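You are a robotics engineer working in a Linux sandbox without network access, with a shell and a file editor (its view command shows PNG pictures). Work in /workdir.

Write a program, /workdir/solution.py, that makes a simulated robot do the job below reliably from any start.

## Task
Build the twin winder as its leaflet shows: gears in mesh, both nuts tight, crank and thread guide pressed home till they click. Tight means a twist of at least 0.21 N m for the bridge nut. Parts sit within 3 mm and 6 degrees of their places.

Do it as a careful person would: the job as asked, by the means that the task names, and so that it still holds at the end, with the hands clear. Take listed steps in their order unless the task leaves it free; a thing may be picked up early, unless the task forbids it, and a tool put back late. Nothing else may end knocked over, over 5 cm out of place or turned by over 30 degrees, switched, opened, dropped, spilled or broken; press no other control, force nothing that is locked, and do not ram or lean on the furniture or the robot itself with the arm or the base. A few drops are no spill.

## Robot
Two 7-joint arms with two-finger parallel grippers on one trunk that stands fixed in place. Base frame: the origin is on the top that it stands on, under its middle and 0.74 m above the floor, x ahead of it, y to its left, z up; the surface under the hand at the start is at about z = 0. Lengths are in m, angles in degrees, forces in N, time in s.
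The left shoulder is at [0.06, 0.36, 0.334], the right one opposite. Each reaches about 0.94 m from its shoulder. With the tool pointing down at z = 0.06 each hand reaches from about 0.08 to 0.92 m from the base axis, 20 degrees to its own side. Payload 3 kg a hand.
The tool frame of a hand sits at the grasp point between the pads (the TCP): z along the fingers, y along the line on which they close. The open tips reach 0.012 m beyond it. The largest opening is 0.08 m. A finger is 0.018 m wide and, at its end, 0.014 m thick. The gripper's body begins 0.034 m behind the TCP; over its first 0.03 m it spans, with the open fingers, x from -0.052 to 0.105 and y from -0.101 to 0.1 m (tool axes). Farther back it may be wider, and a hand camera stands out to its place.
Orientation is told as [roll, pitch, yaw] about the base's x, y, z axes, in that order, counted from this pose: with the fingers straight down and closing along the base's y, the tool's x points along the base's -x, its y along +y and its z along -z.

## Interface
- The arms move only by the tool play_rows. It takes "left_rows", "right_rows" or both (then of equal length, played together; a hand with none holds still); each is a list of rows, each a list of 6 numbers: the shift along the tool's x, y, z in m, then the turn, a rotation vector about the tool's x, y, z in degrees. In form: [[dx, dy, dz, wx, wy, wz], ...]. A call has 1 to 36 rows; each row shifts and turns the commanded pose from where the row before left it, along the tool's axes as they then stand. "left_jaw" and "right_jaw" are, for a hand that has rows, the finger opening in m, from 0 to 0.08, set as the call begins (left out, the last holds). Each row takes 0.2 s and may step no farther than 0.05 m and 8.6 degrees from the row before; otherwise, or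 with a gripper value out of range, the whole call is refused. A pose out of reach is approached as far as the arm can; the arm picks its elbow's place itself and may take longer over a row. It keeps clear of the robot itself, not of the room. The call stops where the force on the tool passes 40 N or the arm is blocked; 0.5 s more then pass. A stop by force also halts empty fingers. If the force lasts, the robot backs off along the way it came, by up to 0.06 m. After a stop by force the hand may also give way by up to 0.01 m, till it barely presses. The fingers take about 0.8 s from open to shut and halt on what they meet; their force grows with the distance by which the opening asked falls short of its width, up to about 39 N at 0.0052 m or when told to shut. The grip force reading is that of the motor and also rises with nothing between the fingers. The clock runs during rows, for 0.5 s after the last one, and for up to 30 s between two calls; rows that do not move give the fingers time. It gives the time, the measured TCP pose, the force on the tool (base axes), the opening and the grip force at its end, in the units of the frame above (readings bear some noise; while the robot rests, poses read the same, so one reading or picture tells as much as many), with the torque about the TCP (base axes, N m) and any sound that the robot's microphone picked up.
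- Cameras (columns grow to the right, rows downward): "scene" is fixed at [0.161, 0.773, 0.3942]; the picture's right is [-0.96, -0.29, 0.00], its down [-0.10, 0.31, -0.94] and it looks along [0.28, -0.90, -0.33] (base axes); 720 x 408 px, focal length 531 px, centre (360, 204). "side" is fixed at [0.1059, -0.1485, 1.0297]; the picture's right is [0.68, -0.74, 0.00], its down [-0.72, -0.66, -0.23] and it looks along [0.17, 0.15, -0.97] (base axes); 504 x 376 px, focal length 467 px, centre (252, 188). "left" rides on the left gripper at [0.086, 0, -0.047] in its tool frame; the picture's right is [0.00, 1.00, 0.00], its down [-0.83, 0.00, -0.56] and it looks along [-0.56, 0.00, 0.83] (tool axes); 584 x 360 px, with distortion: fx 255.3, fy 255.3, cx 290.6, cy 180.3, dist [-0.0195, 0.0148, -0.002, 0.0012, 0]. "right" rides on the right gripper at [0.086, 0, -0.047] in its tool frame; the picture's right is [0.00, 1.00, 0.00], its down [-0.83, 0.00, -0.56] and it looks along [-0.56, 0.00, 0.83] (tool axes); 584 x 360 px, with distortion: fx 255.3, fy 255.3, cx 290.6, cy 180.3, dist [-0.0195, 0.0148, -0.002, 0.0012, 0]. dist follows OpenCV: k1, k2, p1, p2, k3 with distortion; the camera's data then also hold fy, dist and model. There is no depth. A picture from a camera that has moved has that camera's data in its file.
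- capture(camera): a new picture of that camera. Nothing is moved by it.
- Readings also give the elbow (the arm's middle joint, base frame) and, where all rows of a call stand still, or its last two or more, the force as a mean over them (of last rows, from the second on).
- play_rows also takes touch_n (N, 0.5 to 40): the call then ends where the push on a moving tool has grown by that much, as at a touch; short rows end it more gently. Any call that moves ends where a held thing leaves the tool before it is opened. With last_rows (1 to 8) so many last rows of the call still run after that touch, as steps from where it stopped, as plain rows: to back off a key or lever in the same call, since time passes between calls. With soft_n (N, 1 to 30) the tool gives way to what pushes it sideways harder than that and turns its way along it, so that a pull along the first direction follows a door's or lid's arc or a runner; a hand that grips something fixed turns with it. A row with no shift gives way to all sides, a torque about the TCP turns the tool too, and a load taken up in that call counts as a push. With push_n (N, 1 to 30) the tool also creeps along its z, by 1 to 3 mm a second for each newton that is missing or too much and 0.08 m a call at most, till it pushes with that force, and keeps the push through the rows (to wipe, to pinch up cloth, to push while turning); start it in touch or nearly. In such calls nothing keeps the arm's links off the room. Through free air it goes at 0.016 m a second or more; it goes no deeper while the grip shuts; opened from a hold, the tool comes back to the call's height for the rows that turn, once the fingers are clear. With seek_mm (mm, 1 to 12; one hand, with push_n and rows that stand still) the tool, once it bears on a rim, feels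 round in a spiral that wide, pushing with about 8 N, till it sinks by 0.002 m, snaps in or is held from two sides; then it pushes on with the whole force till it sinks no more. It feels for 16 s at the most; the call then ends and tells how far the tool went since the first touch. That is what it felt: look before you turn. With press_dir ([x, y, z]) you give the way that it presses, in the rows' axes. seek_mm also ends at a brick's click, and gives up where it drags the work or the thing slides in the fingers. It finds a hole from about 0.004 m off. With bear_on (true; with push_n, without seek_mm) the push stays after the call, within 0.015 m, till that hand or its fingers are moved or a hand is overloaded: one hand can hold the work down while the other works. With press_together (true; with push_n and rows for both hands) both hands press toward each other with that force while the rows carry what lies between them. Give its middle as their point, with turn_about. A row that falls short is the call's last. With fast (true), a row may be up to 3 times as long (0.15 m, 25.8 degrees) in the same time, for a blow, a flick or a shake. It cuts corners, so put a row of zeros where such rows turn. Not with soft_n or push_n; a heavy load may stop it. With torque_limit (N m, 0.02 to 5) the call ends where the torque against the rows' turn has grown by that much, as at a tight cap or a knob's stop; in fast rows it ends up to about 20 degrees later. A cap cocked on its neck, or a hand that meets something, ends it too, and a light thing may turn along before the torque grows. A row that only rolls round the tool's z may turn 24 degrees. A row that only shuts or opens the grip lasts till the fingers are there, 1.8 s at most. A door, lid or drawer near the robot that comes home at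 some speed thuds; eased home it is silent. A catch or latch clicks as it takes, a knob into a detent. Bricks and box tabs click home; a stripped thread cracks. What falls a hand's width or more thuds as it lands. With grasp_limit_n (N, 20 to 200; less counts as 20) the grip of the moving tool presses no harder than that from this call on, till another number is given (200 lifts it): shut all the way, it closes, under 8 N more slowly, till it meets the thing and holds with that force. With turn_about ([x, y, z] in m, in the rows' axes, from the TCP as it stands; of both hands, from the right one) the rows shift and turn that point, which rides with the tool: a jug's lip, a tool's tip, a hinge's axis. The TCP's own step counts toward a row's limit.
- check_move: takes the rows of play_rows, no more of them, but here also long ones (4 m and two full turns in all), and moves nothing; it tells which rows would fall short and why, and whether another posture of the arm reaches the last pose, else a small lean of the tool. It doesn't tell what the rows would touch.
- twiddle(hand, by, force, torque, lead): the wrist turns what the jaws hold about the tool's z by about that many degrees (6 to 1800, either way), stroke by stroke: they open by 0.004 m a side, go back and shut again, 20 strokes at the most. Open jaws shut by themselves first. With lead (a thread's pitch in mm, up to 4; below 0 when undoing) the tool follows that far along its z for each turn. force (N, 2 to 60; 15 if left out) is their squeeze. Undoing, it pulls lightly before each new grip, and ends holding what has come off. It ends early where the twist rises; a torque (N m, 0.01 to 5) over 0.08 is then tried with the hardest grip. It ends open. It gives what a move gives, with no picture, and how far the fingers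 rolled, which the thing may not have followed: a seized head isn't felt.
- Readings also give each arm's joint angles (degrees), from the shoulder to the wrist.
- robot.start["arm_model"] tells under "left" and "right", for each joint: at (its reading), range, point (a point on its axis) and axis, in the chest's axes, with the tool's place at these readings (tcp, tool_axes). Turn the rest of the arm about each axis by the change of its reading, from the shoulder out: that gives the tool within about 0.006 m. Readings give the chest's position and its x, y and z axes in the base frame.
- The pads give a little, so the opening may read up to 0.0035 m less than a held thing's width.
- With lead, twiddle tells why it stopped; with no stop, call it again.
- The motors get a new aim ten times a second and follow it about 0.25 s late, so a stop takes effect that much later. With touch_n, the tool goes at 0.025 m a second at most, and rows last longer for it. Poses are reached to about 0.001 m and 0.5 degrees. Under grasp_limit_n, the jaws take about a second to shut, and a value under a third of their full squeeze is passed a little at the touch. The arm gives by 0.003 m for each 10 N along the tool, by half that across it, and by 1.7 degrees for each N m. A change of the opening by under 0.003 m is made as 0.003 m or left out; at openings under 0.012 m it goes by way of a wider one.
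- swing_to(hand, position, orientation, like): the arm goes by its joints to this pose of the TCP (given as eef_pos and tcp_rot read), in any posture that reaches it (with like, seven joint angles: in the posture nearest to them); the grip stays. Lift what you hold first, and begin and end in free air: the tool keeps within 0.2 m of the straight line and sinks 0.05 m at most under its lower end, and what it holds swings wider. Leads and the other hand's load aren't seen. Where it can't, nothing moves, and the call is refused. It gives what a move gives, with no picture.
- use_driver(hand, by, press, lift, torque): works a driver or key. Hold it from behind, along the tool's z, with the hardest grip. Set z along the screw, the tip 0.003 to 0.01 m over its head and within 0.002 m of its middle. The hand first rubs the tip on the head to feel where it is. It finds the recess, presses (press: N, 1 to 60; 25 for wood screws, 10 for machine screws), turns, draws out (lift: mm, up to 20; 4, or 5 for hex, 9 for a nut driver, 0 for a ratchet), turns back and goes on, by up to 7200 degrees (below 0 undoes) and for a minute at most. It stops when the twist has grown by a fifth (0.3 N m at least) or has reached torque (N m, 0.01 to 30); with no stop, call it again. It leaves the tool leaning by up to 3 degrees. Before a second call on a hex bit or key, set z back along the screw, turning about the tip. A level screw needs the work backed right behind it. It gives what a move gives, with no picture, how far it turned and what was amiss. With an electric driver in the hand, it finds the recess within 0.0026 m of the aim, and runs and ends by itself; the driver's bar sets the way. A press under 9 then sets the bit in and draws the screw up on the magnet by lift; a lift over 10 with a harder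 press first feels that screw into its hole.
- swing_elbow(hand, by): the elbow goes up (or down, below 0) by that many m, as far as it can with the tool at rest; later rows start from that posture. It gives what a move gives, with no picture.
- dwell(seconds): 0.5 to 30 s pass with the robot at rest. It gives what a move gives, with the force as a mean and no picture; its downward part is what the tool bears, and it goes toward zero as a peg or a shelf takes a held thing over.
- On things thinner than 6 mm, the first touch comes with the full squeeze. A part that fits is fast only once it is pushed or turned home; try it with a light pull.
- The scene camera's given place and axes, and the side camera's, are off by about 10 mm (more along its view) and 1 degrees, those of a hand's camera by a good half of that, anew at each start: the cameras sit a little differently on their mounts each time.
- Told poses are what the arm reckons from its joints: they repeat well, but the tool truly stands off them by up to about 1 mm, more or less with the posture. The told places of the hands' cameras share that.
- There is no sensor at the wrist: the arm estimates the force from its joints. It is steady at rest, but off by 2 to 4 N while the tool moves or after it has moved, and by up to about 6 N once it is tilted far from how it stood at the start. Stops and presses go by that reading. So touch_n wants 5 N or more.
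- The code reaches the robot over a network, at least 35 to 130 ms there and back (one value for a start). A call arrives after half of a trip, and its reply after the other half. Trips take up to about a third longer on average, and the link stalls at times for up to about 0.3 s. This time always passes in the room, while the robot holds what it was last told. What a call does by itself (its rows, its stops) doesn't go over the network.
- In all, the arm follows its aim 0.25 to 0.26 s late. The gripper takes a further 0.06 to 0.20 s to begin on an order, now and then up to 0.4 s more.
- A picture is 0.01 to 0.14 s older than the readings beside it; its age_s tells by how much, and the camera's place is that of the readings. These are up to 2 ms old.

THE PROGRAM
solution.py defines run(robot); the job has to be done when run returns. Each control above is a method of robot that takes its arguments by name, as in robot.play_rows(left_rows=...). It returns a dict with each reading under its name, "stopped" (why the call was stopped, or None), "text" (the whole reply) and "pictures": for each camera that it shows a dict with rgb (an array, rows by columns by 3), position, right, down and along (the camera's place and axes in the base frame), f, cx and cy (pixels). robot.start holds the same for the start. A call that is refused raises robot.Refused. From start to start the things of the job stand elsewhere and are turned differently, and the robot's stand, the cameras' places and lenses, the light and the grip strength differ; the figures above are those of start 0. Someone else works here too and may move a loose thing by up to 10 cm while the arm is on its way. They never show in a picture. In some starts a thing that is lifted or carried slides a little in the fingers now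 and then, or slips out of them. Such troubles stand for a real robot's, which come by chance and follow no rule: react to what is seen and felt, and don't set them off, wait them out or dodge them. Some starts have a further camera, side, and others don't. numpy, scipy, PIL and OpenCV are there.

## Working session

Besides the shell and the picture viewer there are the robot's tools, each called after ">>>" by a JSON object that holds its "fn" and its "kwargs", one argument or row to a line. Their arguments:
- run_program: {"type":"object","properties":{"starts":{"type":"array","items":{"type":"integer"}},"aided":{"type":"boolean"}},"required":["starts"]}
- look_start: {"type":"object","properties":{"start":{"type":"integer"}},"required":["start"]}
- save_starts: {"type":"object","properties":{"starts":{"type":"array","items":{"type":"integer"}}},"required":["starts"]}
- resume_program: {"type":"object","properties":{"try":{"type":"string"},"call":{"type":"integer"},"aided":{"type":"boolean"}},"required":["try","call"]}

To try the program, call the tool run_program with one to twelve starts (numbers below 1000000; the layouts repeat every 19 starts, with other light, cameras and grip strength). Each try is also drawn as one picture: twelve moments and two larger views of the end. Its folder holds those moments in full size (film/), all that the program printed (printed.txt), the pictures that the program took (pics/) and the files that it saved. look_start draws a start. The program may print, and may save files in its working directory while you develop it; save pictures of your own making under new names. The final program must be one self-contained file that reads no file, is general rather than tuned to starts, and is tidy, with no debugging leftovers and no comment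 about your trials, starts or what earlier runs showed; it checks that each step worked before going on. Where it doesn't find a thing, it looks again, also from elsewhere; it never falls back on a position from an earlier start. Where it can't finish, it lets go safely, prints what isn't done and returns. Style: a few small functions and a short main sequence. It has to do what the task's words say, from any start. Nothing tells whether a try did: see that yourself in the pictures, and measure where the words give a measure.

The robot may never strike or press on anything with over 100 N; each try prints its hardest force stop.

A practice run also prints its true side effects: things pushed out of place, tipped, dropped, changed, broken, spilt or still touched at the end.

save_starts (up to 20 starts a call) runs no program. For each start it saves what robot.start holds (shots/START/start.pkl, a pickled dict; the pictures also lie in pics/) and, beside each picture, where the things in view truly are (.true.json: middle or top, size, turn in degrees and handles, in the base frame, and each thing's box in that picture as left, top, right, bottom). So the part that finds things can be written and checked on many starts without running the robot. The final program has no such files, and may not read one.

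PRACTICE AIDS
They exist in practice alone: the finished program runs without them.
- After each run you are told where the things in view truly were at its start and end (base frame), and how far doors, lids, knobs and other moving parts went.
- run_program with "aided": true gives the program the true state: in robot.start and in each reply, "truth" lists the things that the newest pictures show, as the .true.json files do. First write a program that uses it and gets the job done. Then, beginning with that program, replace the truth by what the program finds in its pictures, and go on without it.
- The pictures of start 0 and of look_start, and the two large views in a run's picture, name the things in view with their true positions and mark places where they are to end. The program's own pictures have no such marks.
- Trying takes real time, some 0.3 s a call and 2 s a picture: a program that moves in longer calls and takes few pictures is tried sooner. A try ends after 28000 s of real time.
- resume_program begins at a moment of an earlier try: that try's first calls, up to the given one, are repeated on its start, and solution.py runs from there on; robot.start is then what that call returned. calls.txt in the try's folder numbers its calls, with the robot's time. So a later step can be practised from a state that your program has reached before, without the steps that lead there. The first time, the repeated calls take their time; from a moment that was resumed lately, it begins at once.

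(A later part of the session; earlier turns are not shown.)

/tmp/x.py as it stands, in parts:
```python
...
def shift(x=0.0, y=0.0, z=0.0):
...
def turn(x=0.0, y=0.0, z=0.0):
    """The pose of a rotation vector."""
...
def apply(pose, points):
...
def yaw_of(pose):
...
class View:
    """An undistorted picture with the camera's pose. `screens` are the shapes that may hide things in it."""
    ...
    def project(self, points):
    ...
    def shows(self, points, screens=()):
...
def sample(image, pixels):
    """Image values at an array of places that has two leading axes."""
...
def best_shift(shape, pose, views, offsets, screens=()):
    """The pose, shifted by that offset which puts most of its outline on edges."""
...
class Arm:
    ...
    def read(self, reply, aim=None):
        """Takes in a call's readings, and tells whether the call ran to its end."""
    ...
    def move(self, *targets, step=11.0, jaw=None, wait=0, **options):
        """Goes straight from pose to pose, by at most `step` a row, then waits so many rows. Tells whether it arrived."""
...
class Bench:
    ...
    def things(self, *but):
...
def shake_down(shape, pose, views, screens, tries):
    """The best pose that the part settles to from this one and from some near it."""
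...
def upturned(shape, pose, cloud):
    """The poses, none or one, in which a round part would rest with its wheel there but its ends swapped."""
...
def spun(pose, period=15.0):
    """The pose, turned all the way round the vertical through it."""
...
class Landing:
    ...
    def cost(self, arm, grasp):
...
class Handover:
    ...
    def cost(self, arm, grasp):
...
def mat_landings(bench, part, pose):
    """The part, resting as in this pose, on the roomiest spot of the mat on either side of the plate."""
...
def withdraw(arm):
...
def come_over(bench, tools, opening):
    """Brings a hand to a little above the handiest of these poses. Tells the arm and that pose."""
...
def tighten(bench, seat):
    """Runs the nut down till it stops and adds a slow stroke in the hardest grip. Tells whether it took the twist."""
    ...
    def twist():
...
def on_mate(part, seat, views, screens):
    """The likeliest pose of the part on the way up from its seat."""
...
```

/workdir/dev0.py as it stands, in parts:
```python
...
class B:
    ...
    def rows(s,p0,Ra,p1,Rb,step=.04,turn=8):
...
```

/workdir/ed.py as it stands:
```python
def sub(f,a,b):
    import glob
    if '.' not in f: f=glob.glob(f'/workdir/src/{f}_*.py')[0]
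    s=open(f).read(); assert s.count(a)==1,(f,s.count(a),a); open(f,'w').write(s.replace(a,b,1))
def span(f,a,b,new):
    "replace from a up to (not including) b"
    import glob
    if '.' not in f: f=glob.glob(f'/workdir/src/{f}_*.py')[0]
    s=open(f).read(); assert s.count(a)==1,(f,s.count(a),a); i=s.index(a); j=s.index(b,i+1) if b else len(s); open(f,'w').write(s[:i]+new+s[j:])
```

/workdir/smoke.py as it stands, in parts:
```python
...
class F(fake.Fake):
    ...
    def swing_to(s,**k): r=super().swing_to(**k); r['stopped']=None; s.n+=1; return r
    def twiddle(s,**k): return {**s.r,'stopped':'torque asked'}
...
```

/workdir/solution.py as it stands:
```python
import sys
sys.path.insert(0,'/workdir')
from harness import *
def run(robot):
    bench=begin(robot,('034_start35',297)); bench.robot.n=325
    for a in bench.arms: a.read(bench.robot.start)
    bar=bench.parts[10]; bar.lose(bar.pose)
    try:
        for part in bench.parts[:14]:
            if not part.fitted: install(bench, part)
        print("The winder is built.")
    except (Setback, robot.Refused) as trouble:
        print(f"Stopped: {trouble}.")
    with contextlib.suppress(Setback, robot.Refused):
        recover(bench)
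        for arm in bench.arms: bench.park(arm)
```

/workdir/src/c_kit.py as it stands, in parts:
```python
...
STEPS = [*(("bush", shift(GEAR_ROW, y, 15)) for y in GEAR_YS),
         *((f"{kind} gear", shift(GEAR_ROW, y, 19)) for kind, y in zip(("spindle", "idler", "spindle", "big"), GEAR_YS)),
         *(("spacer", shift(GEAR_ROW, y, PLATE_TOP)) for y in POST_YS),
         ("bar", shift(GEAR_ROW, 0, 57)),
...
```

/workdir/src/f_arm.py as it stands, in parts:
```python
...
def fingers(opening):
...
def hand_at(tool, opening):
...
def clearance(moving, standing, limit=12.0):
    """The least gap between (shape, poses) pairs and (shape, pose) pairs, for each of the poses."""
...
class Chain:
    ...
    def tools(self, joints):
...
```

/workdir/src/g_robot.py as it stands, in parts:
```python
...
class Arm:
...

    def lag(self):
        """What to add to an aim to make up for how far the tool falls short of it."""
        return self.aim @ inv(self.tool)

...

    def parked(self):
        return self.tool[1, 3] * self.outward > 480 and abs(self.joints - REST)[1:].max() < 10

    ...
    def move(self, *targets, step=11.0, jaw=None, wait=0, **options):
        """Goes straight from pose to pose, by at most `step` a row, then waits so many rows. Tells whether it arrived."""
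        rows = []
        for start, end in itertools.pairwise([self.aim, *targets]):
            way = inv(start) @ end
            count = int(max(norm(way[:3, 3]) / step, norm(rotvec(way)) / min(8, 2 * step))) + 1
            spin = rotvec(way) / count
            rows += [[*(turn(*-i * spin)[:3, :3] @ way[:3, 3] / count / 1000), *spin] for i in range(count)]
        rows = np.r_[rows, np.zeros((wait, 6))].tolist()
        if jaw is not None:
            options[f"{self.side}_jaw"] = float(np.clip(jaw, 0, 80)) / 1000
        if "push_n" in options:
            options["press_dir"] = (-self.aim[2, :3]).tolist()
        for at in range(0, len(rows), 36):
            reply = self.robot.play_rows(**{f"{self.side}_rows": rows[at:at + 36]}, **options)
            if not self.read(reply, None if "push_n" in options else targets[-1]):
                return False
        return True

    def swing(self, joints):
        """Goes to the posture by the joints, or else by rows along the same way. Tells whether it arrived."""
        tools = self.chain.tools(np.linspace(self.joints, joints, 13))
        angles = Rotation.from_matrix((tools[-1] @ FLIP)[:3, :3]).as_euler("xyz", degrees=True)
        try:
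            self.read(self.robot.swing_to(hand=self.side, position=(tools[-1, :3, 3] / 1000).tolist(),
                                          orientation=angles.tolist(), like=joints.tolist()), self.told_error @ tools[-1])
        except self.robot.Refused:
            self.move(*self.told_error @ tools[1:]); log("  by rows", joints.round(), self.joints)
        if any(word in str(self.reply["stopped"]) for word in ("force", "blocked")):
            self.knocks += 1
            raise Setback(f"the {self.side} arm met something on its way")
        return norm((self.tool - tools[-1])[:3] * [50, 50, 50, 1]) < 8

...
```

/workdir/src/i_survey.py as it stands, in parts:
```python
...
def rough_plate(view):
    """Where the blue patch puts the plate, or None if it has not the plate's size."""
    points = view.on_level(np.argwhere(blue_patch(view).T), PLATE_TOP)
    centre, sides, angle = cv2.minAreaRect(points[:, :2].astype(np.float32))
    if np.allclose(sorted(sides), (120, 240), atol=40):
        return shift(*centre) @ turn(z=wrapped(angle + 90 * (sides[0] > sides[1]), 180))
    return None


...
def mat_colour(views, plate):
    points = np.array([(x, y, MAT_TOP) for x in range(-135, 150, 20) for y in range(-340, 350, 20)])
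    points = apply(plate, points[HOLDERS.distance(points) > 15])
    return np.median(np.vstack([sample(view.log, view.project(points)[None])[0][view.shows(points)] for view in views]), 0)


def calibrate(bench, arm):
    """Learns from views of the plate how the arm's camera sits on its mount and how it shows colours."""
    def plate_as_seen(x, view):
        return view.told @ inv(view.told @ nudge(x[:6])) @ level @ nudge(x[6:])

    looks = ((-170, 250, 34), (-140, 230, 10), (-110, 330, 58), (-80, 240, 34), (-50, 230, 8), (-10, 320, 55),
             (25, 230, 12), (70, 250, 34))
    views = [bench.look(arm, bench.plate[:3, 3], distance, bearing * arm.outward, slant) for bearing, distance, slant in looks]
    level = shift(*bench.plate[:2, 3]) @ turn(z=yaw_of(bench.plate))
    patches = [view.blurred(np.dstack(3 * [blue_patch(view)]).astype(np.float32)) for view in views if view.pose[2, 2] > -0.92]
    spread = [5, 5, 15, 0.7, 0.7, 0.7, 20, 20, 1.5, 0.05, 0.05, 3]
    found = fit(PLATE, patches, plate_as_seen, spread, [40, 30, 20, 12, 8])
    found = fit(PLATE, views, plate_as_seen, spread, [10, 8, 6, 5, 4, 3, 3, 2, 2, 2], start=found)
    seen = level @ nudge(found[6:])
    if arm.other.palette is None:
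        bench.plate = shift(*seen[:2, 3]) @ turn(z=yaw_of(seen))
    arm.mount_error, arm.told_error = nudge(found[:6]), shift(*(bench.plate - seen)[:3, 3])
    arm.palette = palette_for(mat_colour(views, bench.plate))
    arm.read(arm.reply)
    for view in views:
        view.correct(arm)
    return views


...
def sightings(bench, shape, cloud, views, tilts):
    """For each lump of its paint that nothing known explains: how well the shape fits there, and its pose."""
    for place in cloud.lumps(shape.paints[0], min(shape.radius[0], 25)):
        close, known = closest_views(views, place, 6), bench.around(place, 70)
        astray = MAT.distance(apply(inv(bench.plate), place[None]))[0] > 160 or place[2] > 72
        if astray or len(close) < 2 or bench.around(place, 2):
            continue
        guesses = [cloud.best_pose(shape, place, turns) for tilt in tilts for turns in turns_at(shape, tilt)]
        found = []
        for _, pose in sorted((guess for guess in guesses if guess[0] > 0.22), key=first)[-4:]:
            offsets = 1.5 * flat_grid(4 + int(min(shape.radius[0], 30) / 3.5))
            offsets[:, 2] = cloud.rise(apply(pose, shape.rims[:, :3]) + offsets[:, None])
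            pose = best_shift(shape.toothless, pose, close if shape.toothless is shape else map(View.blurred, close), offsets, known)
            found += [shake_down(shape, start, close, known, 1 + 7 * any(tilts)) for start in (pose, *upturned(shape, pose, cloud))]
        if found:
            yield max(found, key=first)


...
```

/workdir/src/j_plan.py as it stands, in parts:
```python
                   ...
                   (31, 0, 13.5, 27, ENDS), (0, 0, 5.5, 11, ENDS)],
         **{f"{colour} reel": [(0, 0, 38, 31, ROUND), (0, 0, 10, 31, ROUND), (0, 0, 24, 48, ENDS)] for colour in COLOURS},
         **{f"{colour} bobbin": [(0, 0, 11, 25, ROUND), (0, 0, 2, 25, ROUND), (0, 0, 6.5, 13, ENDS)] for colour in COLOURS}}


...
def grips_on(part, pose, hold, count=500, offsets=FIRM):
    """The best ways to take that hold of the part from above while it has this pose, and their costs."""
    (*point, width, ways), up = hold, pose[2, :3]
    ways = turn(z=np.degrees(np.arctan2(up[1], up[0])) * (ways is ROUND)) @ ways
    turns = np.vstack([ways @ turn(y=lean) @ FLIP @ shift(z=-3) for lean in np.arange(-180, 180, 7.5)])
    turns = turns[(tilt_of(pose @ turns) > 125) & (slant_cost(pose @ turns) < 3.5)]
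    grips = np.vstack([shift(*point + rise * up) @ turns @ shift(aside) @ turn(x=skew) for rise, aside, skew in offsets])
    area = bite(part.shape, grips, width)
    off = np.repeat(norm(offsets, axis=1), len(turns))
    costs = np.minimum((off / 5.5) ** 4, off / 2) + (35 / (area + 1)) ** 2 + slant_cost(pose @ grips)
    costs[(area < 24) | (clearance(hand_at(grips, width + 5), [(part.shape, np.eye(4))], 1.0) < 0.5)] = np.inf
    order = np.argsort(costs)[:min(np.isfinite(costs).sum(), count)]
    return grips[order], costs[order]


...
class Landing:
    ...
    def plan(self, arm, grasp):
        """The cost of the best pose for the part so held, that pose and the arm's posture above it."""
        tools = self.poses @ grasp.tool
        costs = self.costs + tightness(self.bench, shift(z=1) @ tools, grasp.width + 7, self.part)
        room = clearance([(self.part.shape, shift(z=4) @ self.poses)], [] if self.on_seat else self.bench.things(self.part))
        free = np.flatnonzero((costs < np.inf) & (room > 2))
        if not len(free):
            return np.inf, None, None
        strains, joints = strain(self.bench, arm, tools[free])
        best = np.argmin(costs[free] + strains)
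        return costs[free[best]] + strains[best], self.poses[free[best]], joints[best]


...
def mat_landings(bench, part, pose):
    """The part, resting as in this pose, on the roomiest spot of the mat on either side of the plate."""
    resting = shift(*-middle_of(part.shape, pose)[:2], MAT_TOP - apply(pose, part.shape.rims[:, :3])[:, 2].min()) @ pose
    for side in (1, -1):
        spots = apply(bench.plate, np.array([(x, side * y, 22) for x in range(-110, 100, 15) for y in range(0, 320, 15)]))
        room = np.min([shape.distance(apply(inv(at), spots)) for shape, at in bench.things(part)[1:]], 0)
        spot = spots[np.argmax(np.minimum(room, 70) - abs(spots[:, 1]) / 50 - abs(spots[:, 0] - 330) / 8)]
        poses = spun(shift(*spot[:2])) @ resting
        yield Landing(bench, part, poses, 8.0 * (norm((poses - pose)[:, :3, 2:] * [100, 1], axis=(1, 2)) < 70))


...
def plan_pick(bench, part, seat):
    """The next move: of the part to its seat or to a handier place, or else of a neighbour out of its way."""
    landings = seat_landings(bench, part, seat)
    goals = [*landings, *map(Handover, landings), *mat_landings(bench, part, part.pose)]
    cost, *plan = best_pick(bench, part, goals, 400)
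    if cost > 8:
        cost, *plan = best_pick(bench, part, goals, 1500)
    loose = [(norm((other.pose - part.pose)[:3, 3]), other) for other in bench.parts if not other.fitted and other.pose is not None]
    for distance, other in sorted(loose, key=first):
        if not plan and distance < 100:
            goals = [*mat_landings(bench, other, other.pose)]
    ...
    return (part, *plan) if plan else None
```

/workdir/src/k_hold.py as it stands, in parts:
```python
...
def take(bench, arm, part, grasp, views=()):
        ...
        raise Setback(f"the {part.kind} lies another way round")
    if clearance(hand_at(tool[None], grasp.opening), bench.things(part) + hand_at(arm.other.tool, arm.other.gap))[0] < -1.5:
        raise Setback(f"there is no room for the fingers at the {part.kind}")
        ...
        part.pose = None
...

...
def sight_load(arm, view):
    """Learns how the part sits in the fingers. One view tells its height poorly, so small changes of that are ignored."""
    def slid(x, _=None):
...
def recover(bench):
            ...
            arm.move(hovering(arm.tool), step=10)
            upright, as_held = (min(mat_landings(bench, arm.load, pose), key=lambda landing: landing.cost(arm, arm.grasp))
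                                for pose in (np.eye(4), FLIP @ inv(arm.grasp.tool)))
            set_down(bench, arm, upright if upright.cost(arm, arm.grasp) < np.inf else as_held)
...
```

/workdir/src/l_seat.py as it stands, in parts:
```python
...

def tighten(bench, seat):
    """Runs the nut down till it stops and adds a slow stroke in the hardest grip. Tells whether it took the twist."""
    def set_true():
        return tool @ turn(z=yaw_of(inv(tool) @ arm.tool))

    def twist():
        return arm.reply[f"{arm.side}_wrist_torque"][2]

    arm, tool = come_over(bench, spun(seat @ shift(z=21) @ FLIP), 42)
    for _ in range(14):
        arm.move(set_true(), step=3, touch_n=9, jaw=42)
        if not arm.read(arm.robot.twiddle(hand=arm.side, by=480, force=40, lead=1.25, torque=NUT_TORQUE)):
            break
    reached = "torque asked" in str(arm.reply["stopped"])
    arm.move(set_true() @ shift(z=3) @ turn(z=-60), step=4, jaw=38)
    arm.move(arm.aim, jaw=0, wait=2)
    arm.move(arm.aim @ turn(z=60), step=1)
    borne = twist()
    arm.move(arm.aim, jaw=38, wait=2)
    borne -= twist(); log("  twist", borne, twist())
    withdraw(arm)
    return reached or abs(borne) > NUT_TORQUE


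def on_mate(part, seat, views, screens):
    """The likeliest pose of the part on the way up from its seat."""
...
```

```bash
cd /workdir && cat > /tmp/e4.py <<'EOF'
from ed import *
span('l','def tighten(bench, seat):','def on_mate(','''def tighten(bench, seat):
    """Runs the nut down till it stops and adds a slow stroke in the hardest grip. Tells whether it took the twist."""
    def set_true():
        return tool @ turn(z=yaw_of(inv(tool) @ arm.tool))

    arm, tool = come_over(bench, spun(seat @ shift(z=21) @ FLIP), 42)
    for _ in range(14):
        arm.move(set_true(), step=3, touch_n=9, jaw=42)
        if not arm.read(arm.robot.twiddle(hand=arm.side, by=480, force=40, lead=1.25, torque=NUT_TORQUE)):
            break
    tight = arm.stopped_by("torque")
    arm.move(set_true() @ shift(z=3) @ turn(z=-60), step=4, jaw=38)
    arm.move(arm.aim, jaw=0, wait=2)
    end = arm.aim @ turn(z=60)
    if not tight:
        arm.move(end, step=1, torque_limit=NUT_TORQUE)
        tight = arm.stopped_by("torque")
    arm.move(end, step=1)
    arm.move(arm.aim, jaw=38, wait=2)
    withdraw(arm)
    return tight


''')
sub('g','''    def lag(self):''','''    def stopped_by(self, *causes):
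        return any(cause in str(self.reply["stopped"]) for cause in causes)

    def lag(self):''')
sub('g','''if any(word in str(self.reply["stopped"]) for word in ("force", "blocked")):''','''if self.stopped_by("force", "blocked"):''')
# long lines
sub('c','''shift(GEAR_ROW, y, 19)) for kind, y in zip(''','''shift(GEAR_ROW, y, 19))
           for kind, y in zip(''')
sub('g','"""Goes straight from pose to pose, by at most `step` a row, then waits so many rows. Tells whether it arrived."""','"""Goes from pose to pose, by at most `step` a row, then waits so many rows. Tells whether it arrived."""')
sub('g','''            self.read(self.robot.swing_to(hand=self.side, position=(tools[-1, :3, 3] / 1000).tolist(),
                                          orientation=angles.tolist(), like=joints.tolist()), self.told_error @ tools[-1])
''','''            reply = self.robot.swing_to(hand=self.side, position=(tools[-1, :3, 3] / 1000).tolist(),
                                        orientation=angles.tolist(), like=joints.tolist())
            self.read(reply, self.told_error @ tools[-1])
''')
sub('g','''    def parked(self):''','''    def hand(self):
        return hand_at(self.tool, self.gap)

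    def parked(self):''')
for f in 'hk':
    import glob
    p=glob.glob(f'src/{f}_*.py')[0]; s=open(p).read().replace('hand_at(arm.other.tool, arm.other.gap)','arm.other.hand()'); open(p,'w').write(s)
sub('i','''    return np.median(np.vstack([sample(view.log, view.project(points)[None])[0][view.shows(points)] for view in views]), 0)''','''    colours = [sample(view.log, view.project(points)[None])[0][view.shows(points)] for view in views]
    return np.median(np.vstack(colours), 0)''')
sub('i','''bearing * arm.outward, slant) for bearing, distance, slant in looks]''','''bearing * arm.outward, slant)
             for bearing, distance, slant in looks]''')
sub('i','''.astype(np.float32)) for view in views if view.pose''','''.astype(np.float32))
               for view in views if view.pose''')
sub('i','''            pose = best_shift(shape.toothless, pose, close if shape.toothless is shape else map(View.blurred, close), offsets, known)
            found += [shake_down(shape, start, close, known, 1 + 7 * any(tilts)) for start in (pose, *upturned(shape, pose, cloud))]
''','''            smooth = close if shape.toothless is shape else map(View.blurred, close)
            pose = best_shift(shape.toothless, pose, smooth, offsets, known)
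            found += [shake_down(shape, start, close, known, 1 + 7 * any(tilts))
                      for start in (pose, *upturned(shape, pose, cloud))]
''')
sub('j','''(0, 0, 24, 48, ENDS)] for colour''','''(0, 0, 24, 48, ENDS)]
            for colour''')
sub('j','''(0, 0, 6.5, 13, ENDS)] for colour''','''(0, 0, 6.5, 13, ENDS)]
            for colour''')
sub('j','''@ turn(x=skew) for rise, aside''','''@ turn(x=skew)
                       for rise, aside''')
sub('j','''        room = clearance([(self.part.shape, shift(z=4) @ self.poses)], [] if self.on_seat else self.bench.things(self.part))
''','''        others = [] if self.on_seat else self.bench.things(self.part)
        room = clearance([(self.part.shape, shift(z=4) @ self.poses)], others)
''')
sub('j','''        spots = apply(bench.plate, np.array([(x, side * y, 22) for x in range(-110, 100, 15) for y in range(0, 320, 15)]))''','''        spots = apply(bench.plate, np.mgrid[-110:100:15, :320:15, 22:23].reshape(3, -1).T * [1, side, 1])''')
sub('j','''other) for other in bench.parts if not other.fitted and other.pose is not None]''','''other)
             for other in bench.parts if not other.fitted and other.pose is not None]''')
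sub('k','"""Learns how the part sits in the fingers. One view tells its height poorly, so small changes of that are ignored."""','"""Learns how the part sits in the fingers. One view tells its height poorly, so only a large change counts."""')
sub('k','''            upright, as_held = (min(mat_landings(bench, arm.load, pose), key=lambda landing: landing.cost(arm, arm.grasp))
''','''            upright, as_held = (min(mat_landings(bench, arm.load, pose), key=lambda spot: spot.cost(arm, arm.grasp))
''')
EOF
PYTHONPATH=. python3 /tmp/e4.py; sed -n '25,141p' src/f_arm.py
```

```text
def clearance(moving, standing, limit=12.0):
    """The least gap between (shape, poses) pairs and (shape, pose) pairs, for each of the poses."""
    least = np.full(len(moving[0][1]), limit)
    for shape, poses in moving:
        inverses = inv(poses)
        for other, pose in standing:
            small, large, ways = (shape, other, inv(pose) @ poses) if shape.size < other.size else (other, shape, inverses @ pose)
            near = np.flatnonzero((least > -3) & (large.distance(apply(ways, small.middle[None]))[:, 0] < small.size + limit))
            if len(near):
                points = (np.float32(ways[near, :3]).reshape(-1, 4) @ small.points).reshape(len(near), 3, -1)
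                x, y, z = (abs(points[:, i] - float(large.middle[i])) < float(large.half[i]) + limit for i in range(3))
                index, at = np.nonzero(x & y & z)
                np.minimum.at(least, near[index], large.distance(points[index, :, at]))
    return least


class Chain:
    """One arm's kinematics, with balls for its links. Joint angles come in batches."""

    def __init__(self, model, chest):
        self.at, self.range = np.array(model["at"]), np.array(model["range"])
        self.points = apply(chest, np.multiply(model["point"], 1000))
        self.axes = unit(np.array(model["axis"]) @ chest[:3, :3].T)
        self.cross = np.cross(self.axes[:, None], -np.eye(3))
        self.tool = shift(*np.multiply(model["tcp"], 1000))
        self.tool[:3, :3] = Rotation.from_matrix(np.transpose(model["tool_axes"])).as_matrix()
        self.tool = chest @ self.tool
        shoulder, _, upper, elbow, wrist = self.points[:5]
        forearm = self.axes[4] * ((elbow - wrist) @ self.axes[4])
        outward = self.axes[5] * np.sign(np.cross(self.tool[:3, 3] - wrist, self.tool[:3, 2]) @ self.axes[5])
        balls = [*((0, shoulder + k * self.axes[1], 68) for k in (-70, 0, 70)), (0, shoulder - [0, 0, 100], 75),
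                 *((2, shoulder + k * (upper - shoulder), 68) for k in (0.35, 0.6, 0.85)),
                 *((2, elbow + k * self.axes[3], 62) for k in (-55, 55)),
                 *((4, wrist + k * forearm, 60) for k in (0.85, 0.65)),
                 *((4, wrist + k * forearm + out * outward, 50) for k, out in ((0.45, 35), (0.22, 75), (0, 80), (0, 0))),
                 *((6, self.tool[:3, 3] - back * self.tool[:3, 2], 52) for back in (245, 170))]
        self.links, self.centres, self.radii = map(np.array, zip(*balls))
        self.foot = shift(*shoulder[:2])

    def motions(self, joints):
        """How each link has moved from where the model shows it."""
        angles = np.radians(joints - self.at)[..., None, None]
        moves = np.zeros((*joints.shape, 4, 4))
        moves[..., :3, :3] = np.eye(3) + np.sin(angles) * self.cross + (1 - np.cos(angles)) * (self.cross @ self.cross)
        moves[..., :3, 3] = self.points - (moves[..., :3, :3] @ self.points[..., None])[..., 0]
        moves[..., 3, 3] = 1
        for i in range(1, 7):
            moves[:, i] = moves[:, i - 1] @ moves[:, i]
        return moves

    def balls(self, joints):
        return apply(self.motions(joints)[:, self.links], self.centres[:, None])[:, :, 0]

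    def margin(self, joints):
        return np.minimum(joints - self.range[:, 0], self.range[:, 1] - joints)

    def solve(self, targets, joints, rounds, relax=0.0):
        """Joint angles for the tool poses and whether they reach. `relax` eases them away from their ends."""
        for i in range(rounds):
            moves = self.motions(joints)
            tool = moves[:, 6] @ self.tool
            miss = np.c_[(targets - tool)[:, :3, 3] / 300, np.radians(rotvec(targets[:, :3, :3] @ tool[:, :3, :3].mT))]
            axes = (moves[..., :3, :3] @ self.axes[..., None])[..., 0]
            levers = tool[:, None, :3, 3] - apply(moves, self.points[:, None])[:, :, 0]
            slopes = np.concatenate([np.cross(axes, levers) / 300, axes], -1)
            ease = np.exp((self.range[:, 0] - joints) / 12) - np.exp((joints - self.range[:, 1]) / 12)
            free = np.clip(self.margin(joints) / 25, 0.02, 1)[..., None] ** 2
            ease = (ease - joints * [0, 0, 0.002, 0, 0, 0, 0])[..., None] * relax * (i < rounds - 5)
            jacobian = np.swapaxes(slopes, 1, 2)
            push = np.linalg.solve(jacobian @ (free * slopes) + 0.0003 * np.eye(6), miss[..., None] - jacobian @ ease)
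            step = np.degrees((ease + free * slopes @ push)[..., 0])
            joints = np.clip(joints + step / np.maximum(1, abs(step).max(1, keepdims=True) / 30),
                             self.range[:, 0] + 2, self.range[:, 1] - 2)
        return joints, norm(miss, axis=1) < 0.004

    def seeds(self, targets):
        """A spread of postures that face the targets, as starting points for solve."""
        postures = np.array([[0, 10, 0, 130, 0, 40, 0], [0, 20, 0, 110, 70, 50, 0], [0, 20, 0, 110, -70, 50, 0],
                             *([0, lean, a, 155, b, 55, 0] for a in (-70, 70) for lean, b in ((45, -1.2 * a), (-45, 1.2 * a)))], float)
        joints = np.tile(postures, (len(targets), 1))
        targets = np.repeat(targets, len(postures), 0)

        def bearing(poses):
            return np.degrees(np.arctan2(*(poses[:, 1::-1, 3] - self.points[0, 1::-1]).T))

        joints[:, 0] = wrapped((bearing(targets) - bearing(self.motions(joints)[:, 6] @ self.tool)) * self.axes[0, 2])
        rest = inv(self.motions(joints)[:, 6] @ self.tool) @ targets
        roll = np.degrees(np.arctan2(rest[:, 1, 0] - rest[:, 0, 1], rest[:, 0, 0] + rest[:, 1, 1]))
        middle = self.range[6].mean()
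        joints[:, 6] = middle + wrapped(roll * (self.axes[6] @ self.tool[:3, 2]) - middle)
        return np.clip(joints, *self.range.T).reshape(-1, len(postures), 7)

    def tools(self, joints):
        return self.motions(joints)[:, 6] @ self.tool

    def stages(self, start, end):
        """Postures on the way between two, so close together that the tool goes nearly straight from one to the next."""
        way = self.tools(np.linspace(start, end, 13))[:, :3, 3]
        bulge = way - np.linspace(way[0], way[-1], 13)
        return np.linspace(start, end, 2 + int(max(norm(bulge, axis=1).max() / 140, -bulge[:, 2].min() / 35) ** 0.5))[1:]

    def own_room(self, joints, furniture):
        """The least gap: of the links to the furniture, of wrist and hand to the upper arm, of the elbow to the middle."""
        balls = self.balls(joints)
        gaps = [shape.distance(apply(inv(pose), balls[:, 7:])) - self.radii[7:] for shape, pose in furniture]
        gaps.append((norm(balls[:, 11:, None] - balls[:, None, :6], axis=-1) - self.radii[:6]).min(2) - self.radii[11:])
        gaps.append(PALM.distance(apply(inv(self.tools(joints)), balls[:, :6])) - self.radii[:6])
        gaps.append(balls[:, 7:9, 1] * np.sign(self.foot[1, 3]) - 55)
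        return np.hstack(gaps).min(1)

    def shared_room(self, joints, other, other_joints):
        """The least gap between this arm and the other one, but for that between the two hands."""
        mine, theirs = self.balls(joints), other.balls(other_joints)
        gaps = [(norm(mine[:, :, None] - theirs[:, None], axis=-1) - self.radii).min(2),
                PALM.distance(apply(inv(self.tools(joints)), theirs)),
                PALM.distance(apply(inv(other.tools(other_joints)), mine))]
        return (np.min(gaps, 0) - self.radii).min(1) - 14
```

```bash
cd /workdir && cat > /tmp/e5.py <<'EOF'
from ed import *
span('f','            small, large, ways = (shape, other','            if len(near):','''            small, large = (shape, other) if shape.size < other.size else (other, shape)
            ways = inv(pose) @ poses if shape.size < other.size else inverses @ pose
            apart = large.distance(apply(ways, small.middle[None]))[:, 0] - small.size
            near = np.flatnonzero((least > -3) & (apart < limit))
''')
sub('f','''out * outward, 50) for k, out in''','''out * outward, 50)
                   for k, out in''')
sub('f','''b, 55, 0] for a in (-70, 70) for lean''','''b, 55, 0] for a in (-70, 70)
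                               for lean''')
sub('f','"""Postures on the way between two, so close together that the tool goes nearly straight from one to the next."""','"""Postures between two, so close together that the tool goes nearly straight from one to the next."""')
sub('f','''        return np.linspace(start, end, 2 + int(max(norm(bulge, axis=1).max() / 140, -bulge[:, 2].min() / 35) ** 0.5))[1:]''','''        count = int(max(norm(bulge, axis=1).max() / 140, -bulge[:, 2].min() / 35) ** 0.5)
        return np.linspace(start, end, count + 2)[1:]''')
sub('f','"""The least gap: of the links to the furniture, of wrist and hand to the upper arm, of the elbow to the middle."""','"""The least gap: from links to furniture, from wrist and hand to upper arm, from elbow to midline."""')
EOF
PYTHONPATH=. python3 /tmp/e5.py; ./mk; export OMP_NUM_THREADS=1 OPENBLAS_NUM_THREADS=1 && timeout 500 python3 smoke.py 5 2>&1 | tail -5 | cut -c1-200; python3 -c "import solution"; grep -n "plan and\|best=" solution.py
```

```text
1669 lines; over 120 columns: 0
plan guide [ 442. -516.   11.] 86 air 0 3.8 right slant 3 82 at [-3.  1. 17.] 24 [-20  -7  -4 155   5  32 100]
plan red reel [ 214. -421.    9.] 0 seat 0 9.7 right slant 37 37 at [ 1. -1. 40.] 45 [  88   54 -108  163   40   92  -31]
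plan green reel [ 266. -540.   17.] 89 air 0 4.4 right slant 30 119 at [-3. -0.  9.] 45 [-51 -17  -2 162  23  59  28]
plan crank [ 359. -471.   19.] 91 air 0 8.4 right slant 20 112 at [14.  8. 10.] 61 [ -18  -17  -11  162   15   50 -149]
106 swings
1291:        if not plan and distance < 100:
```

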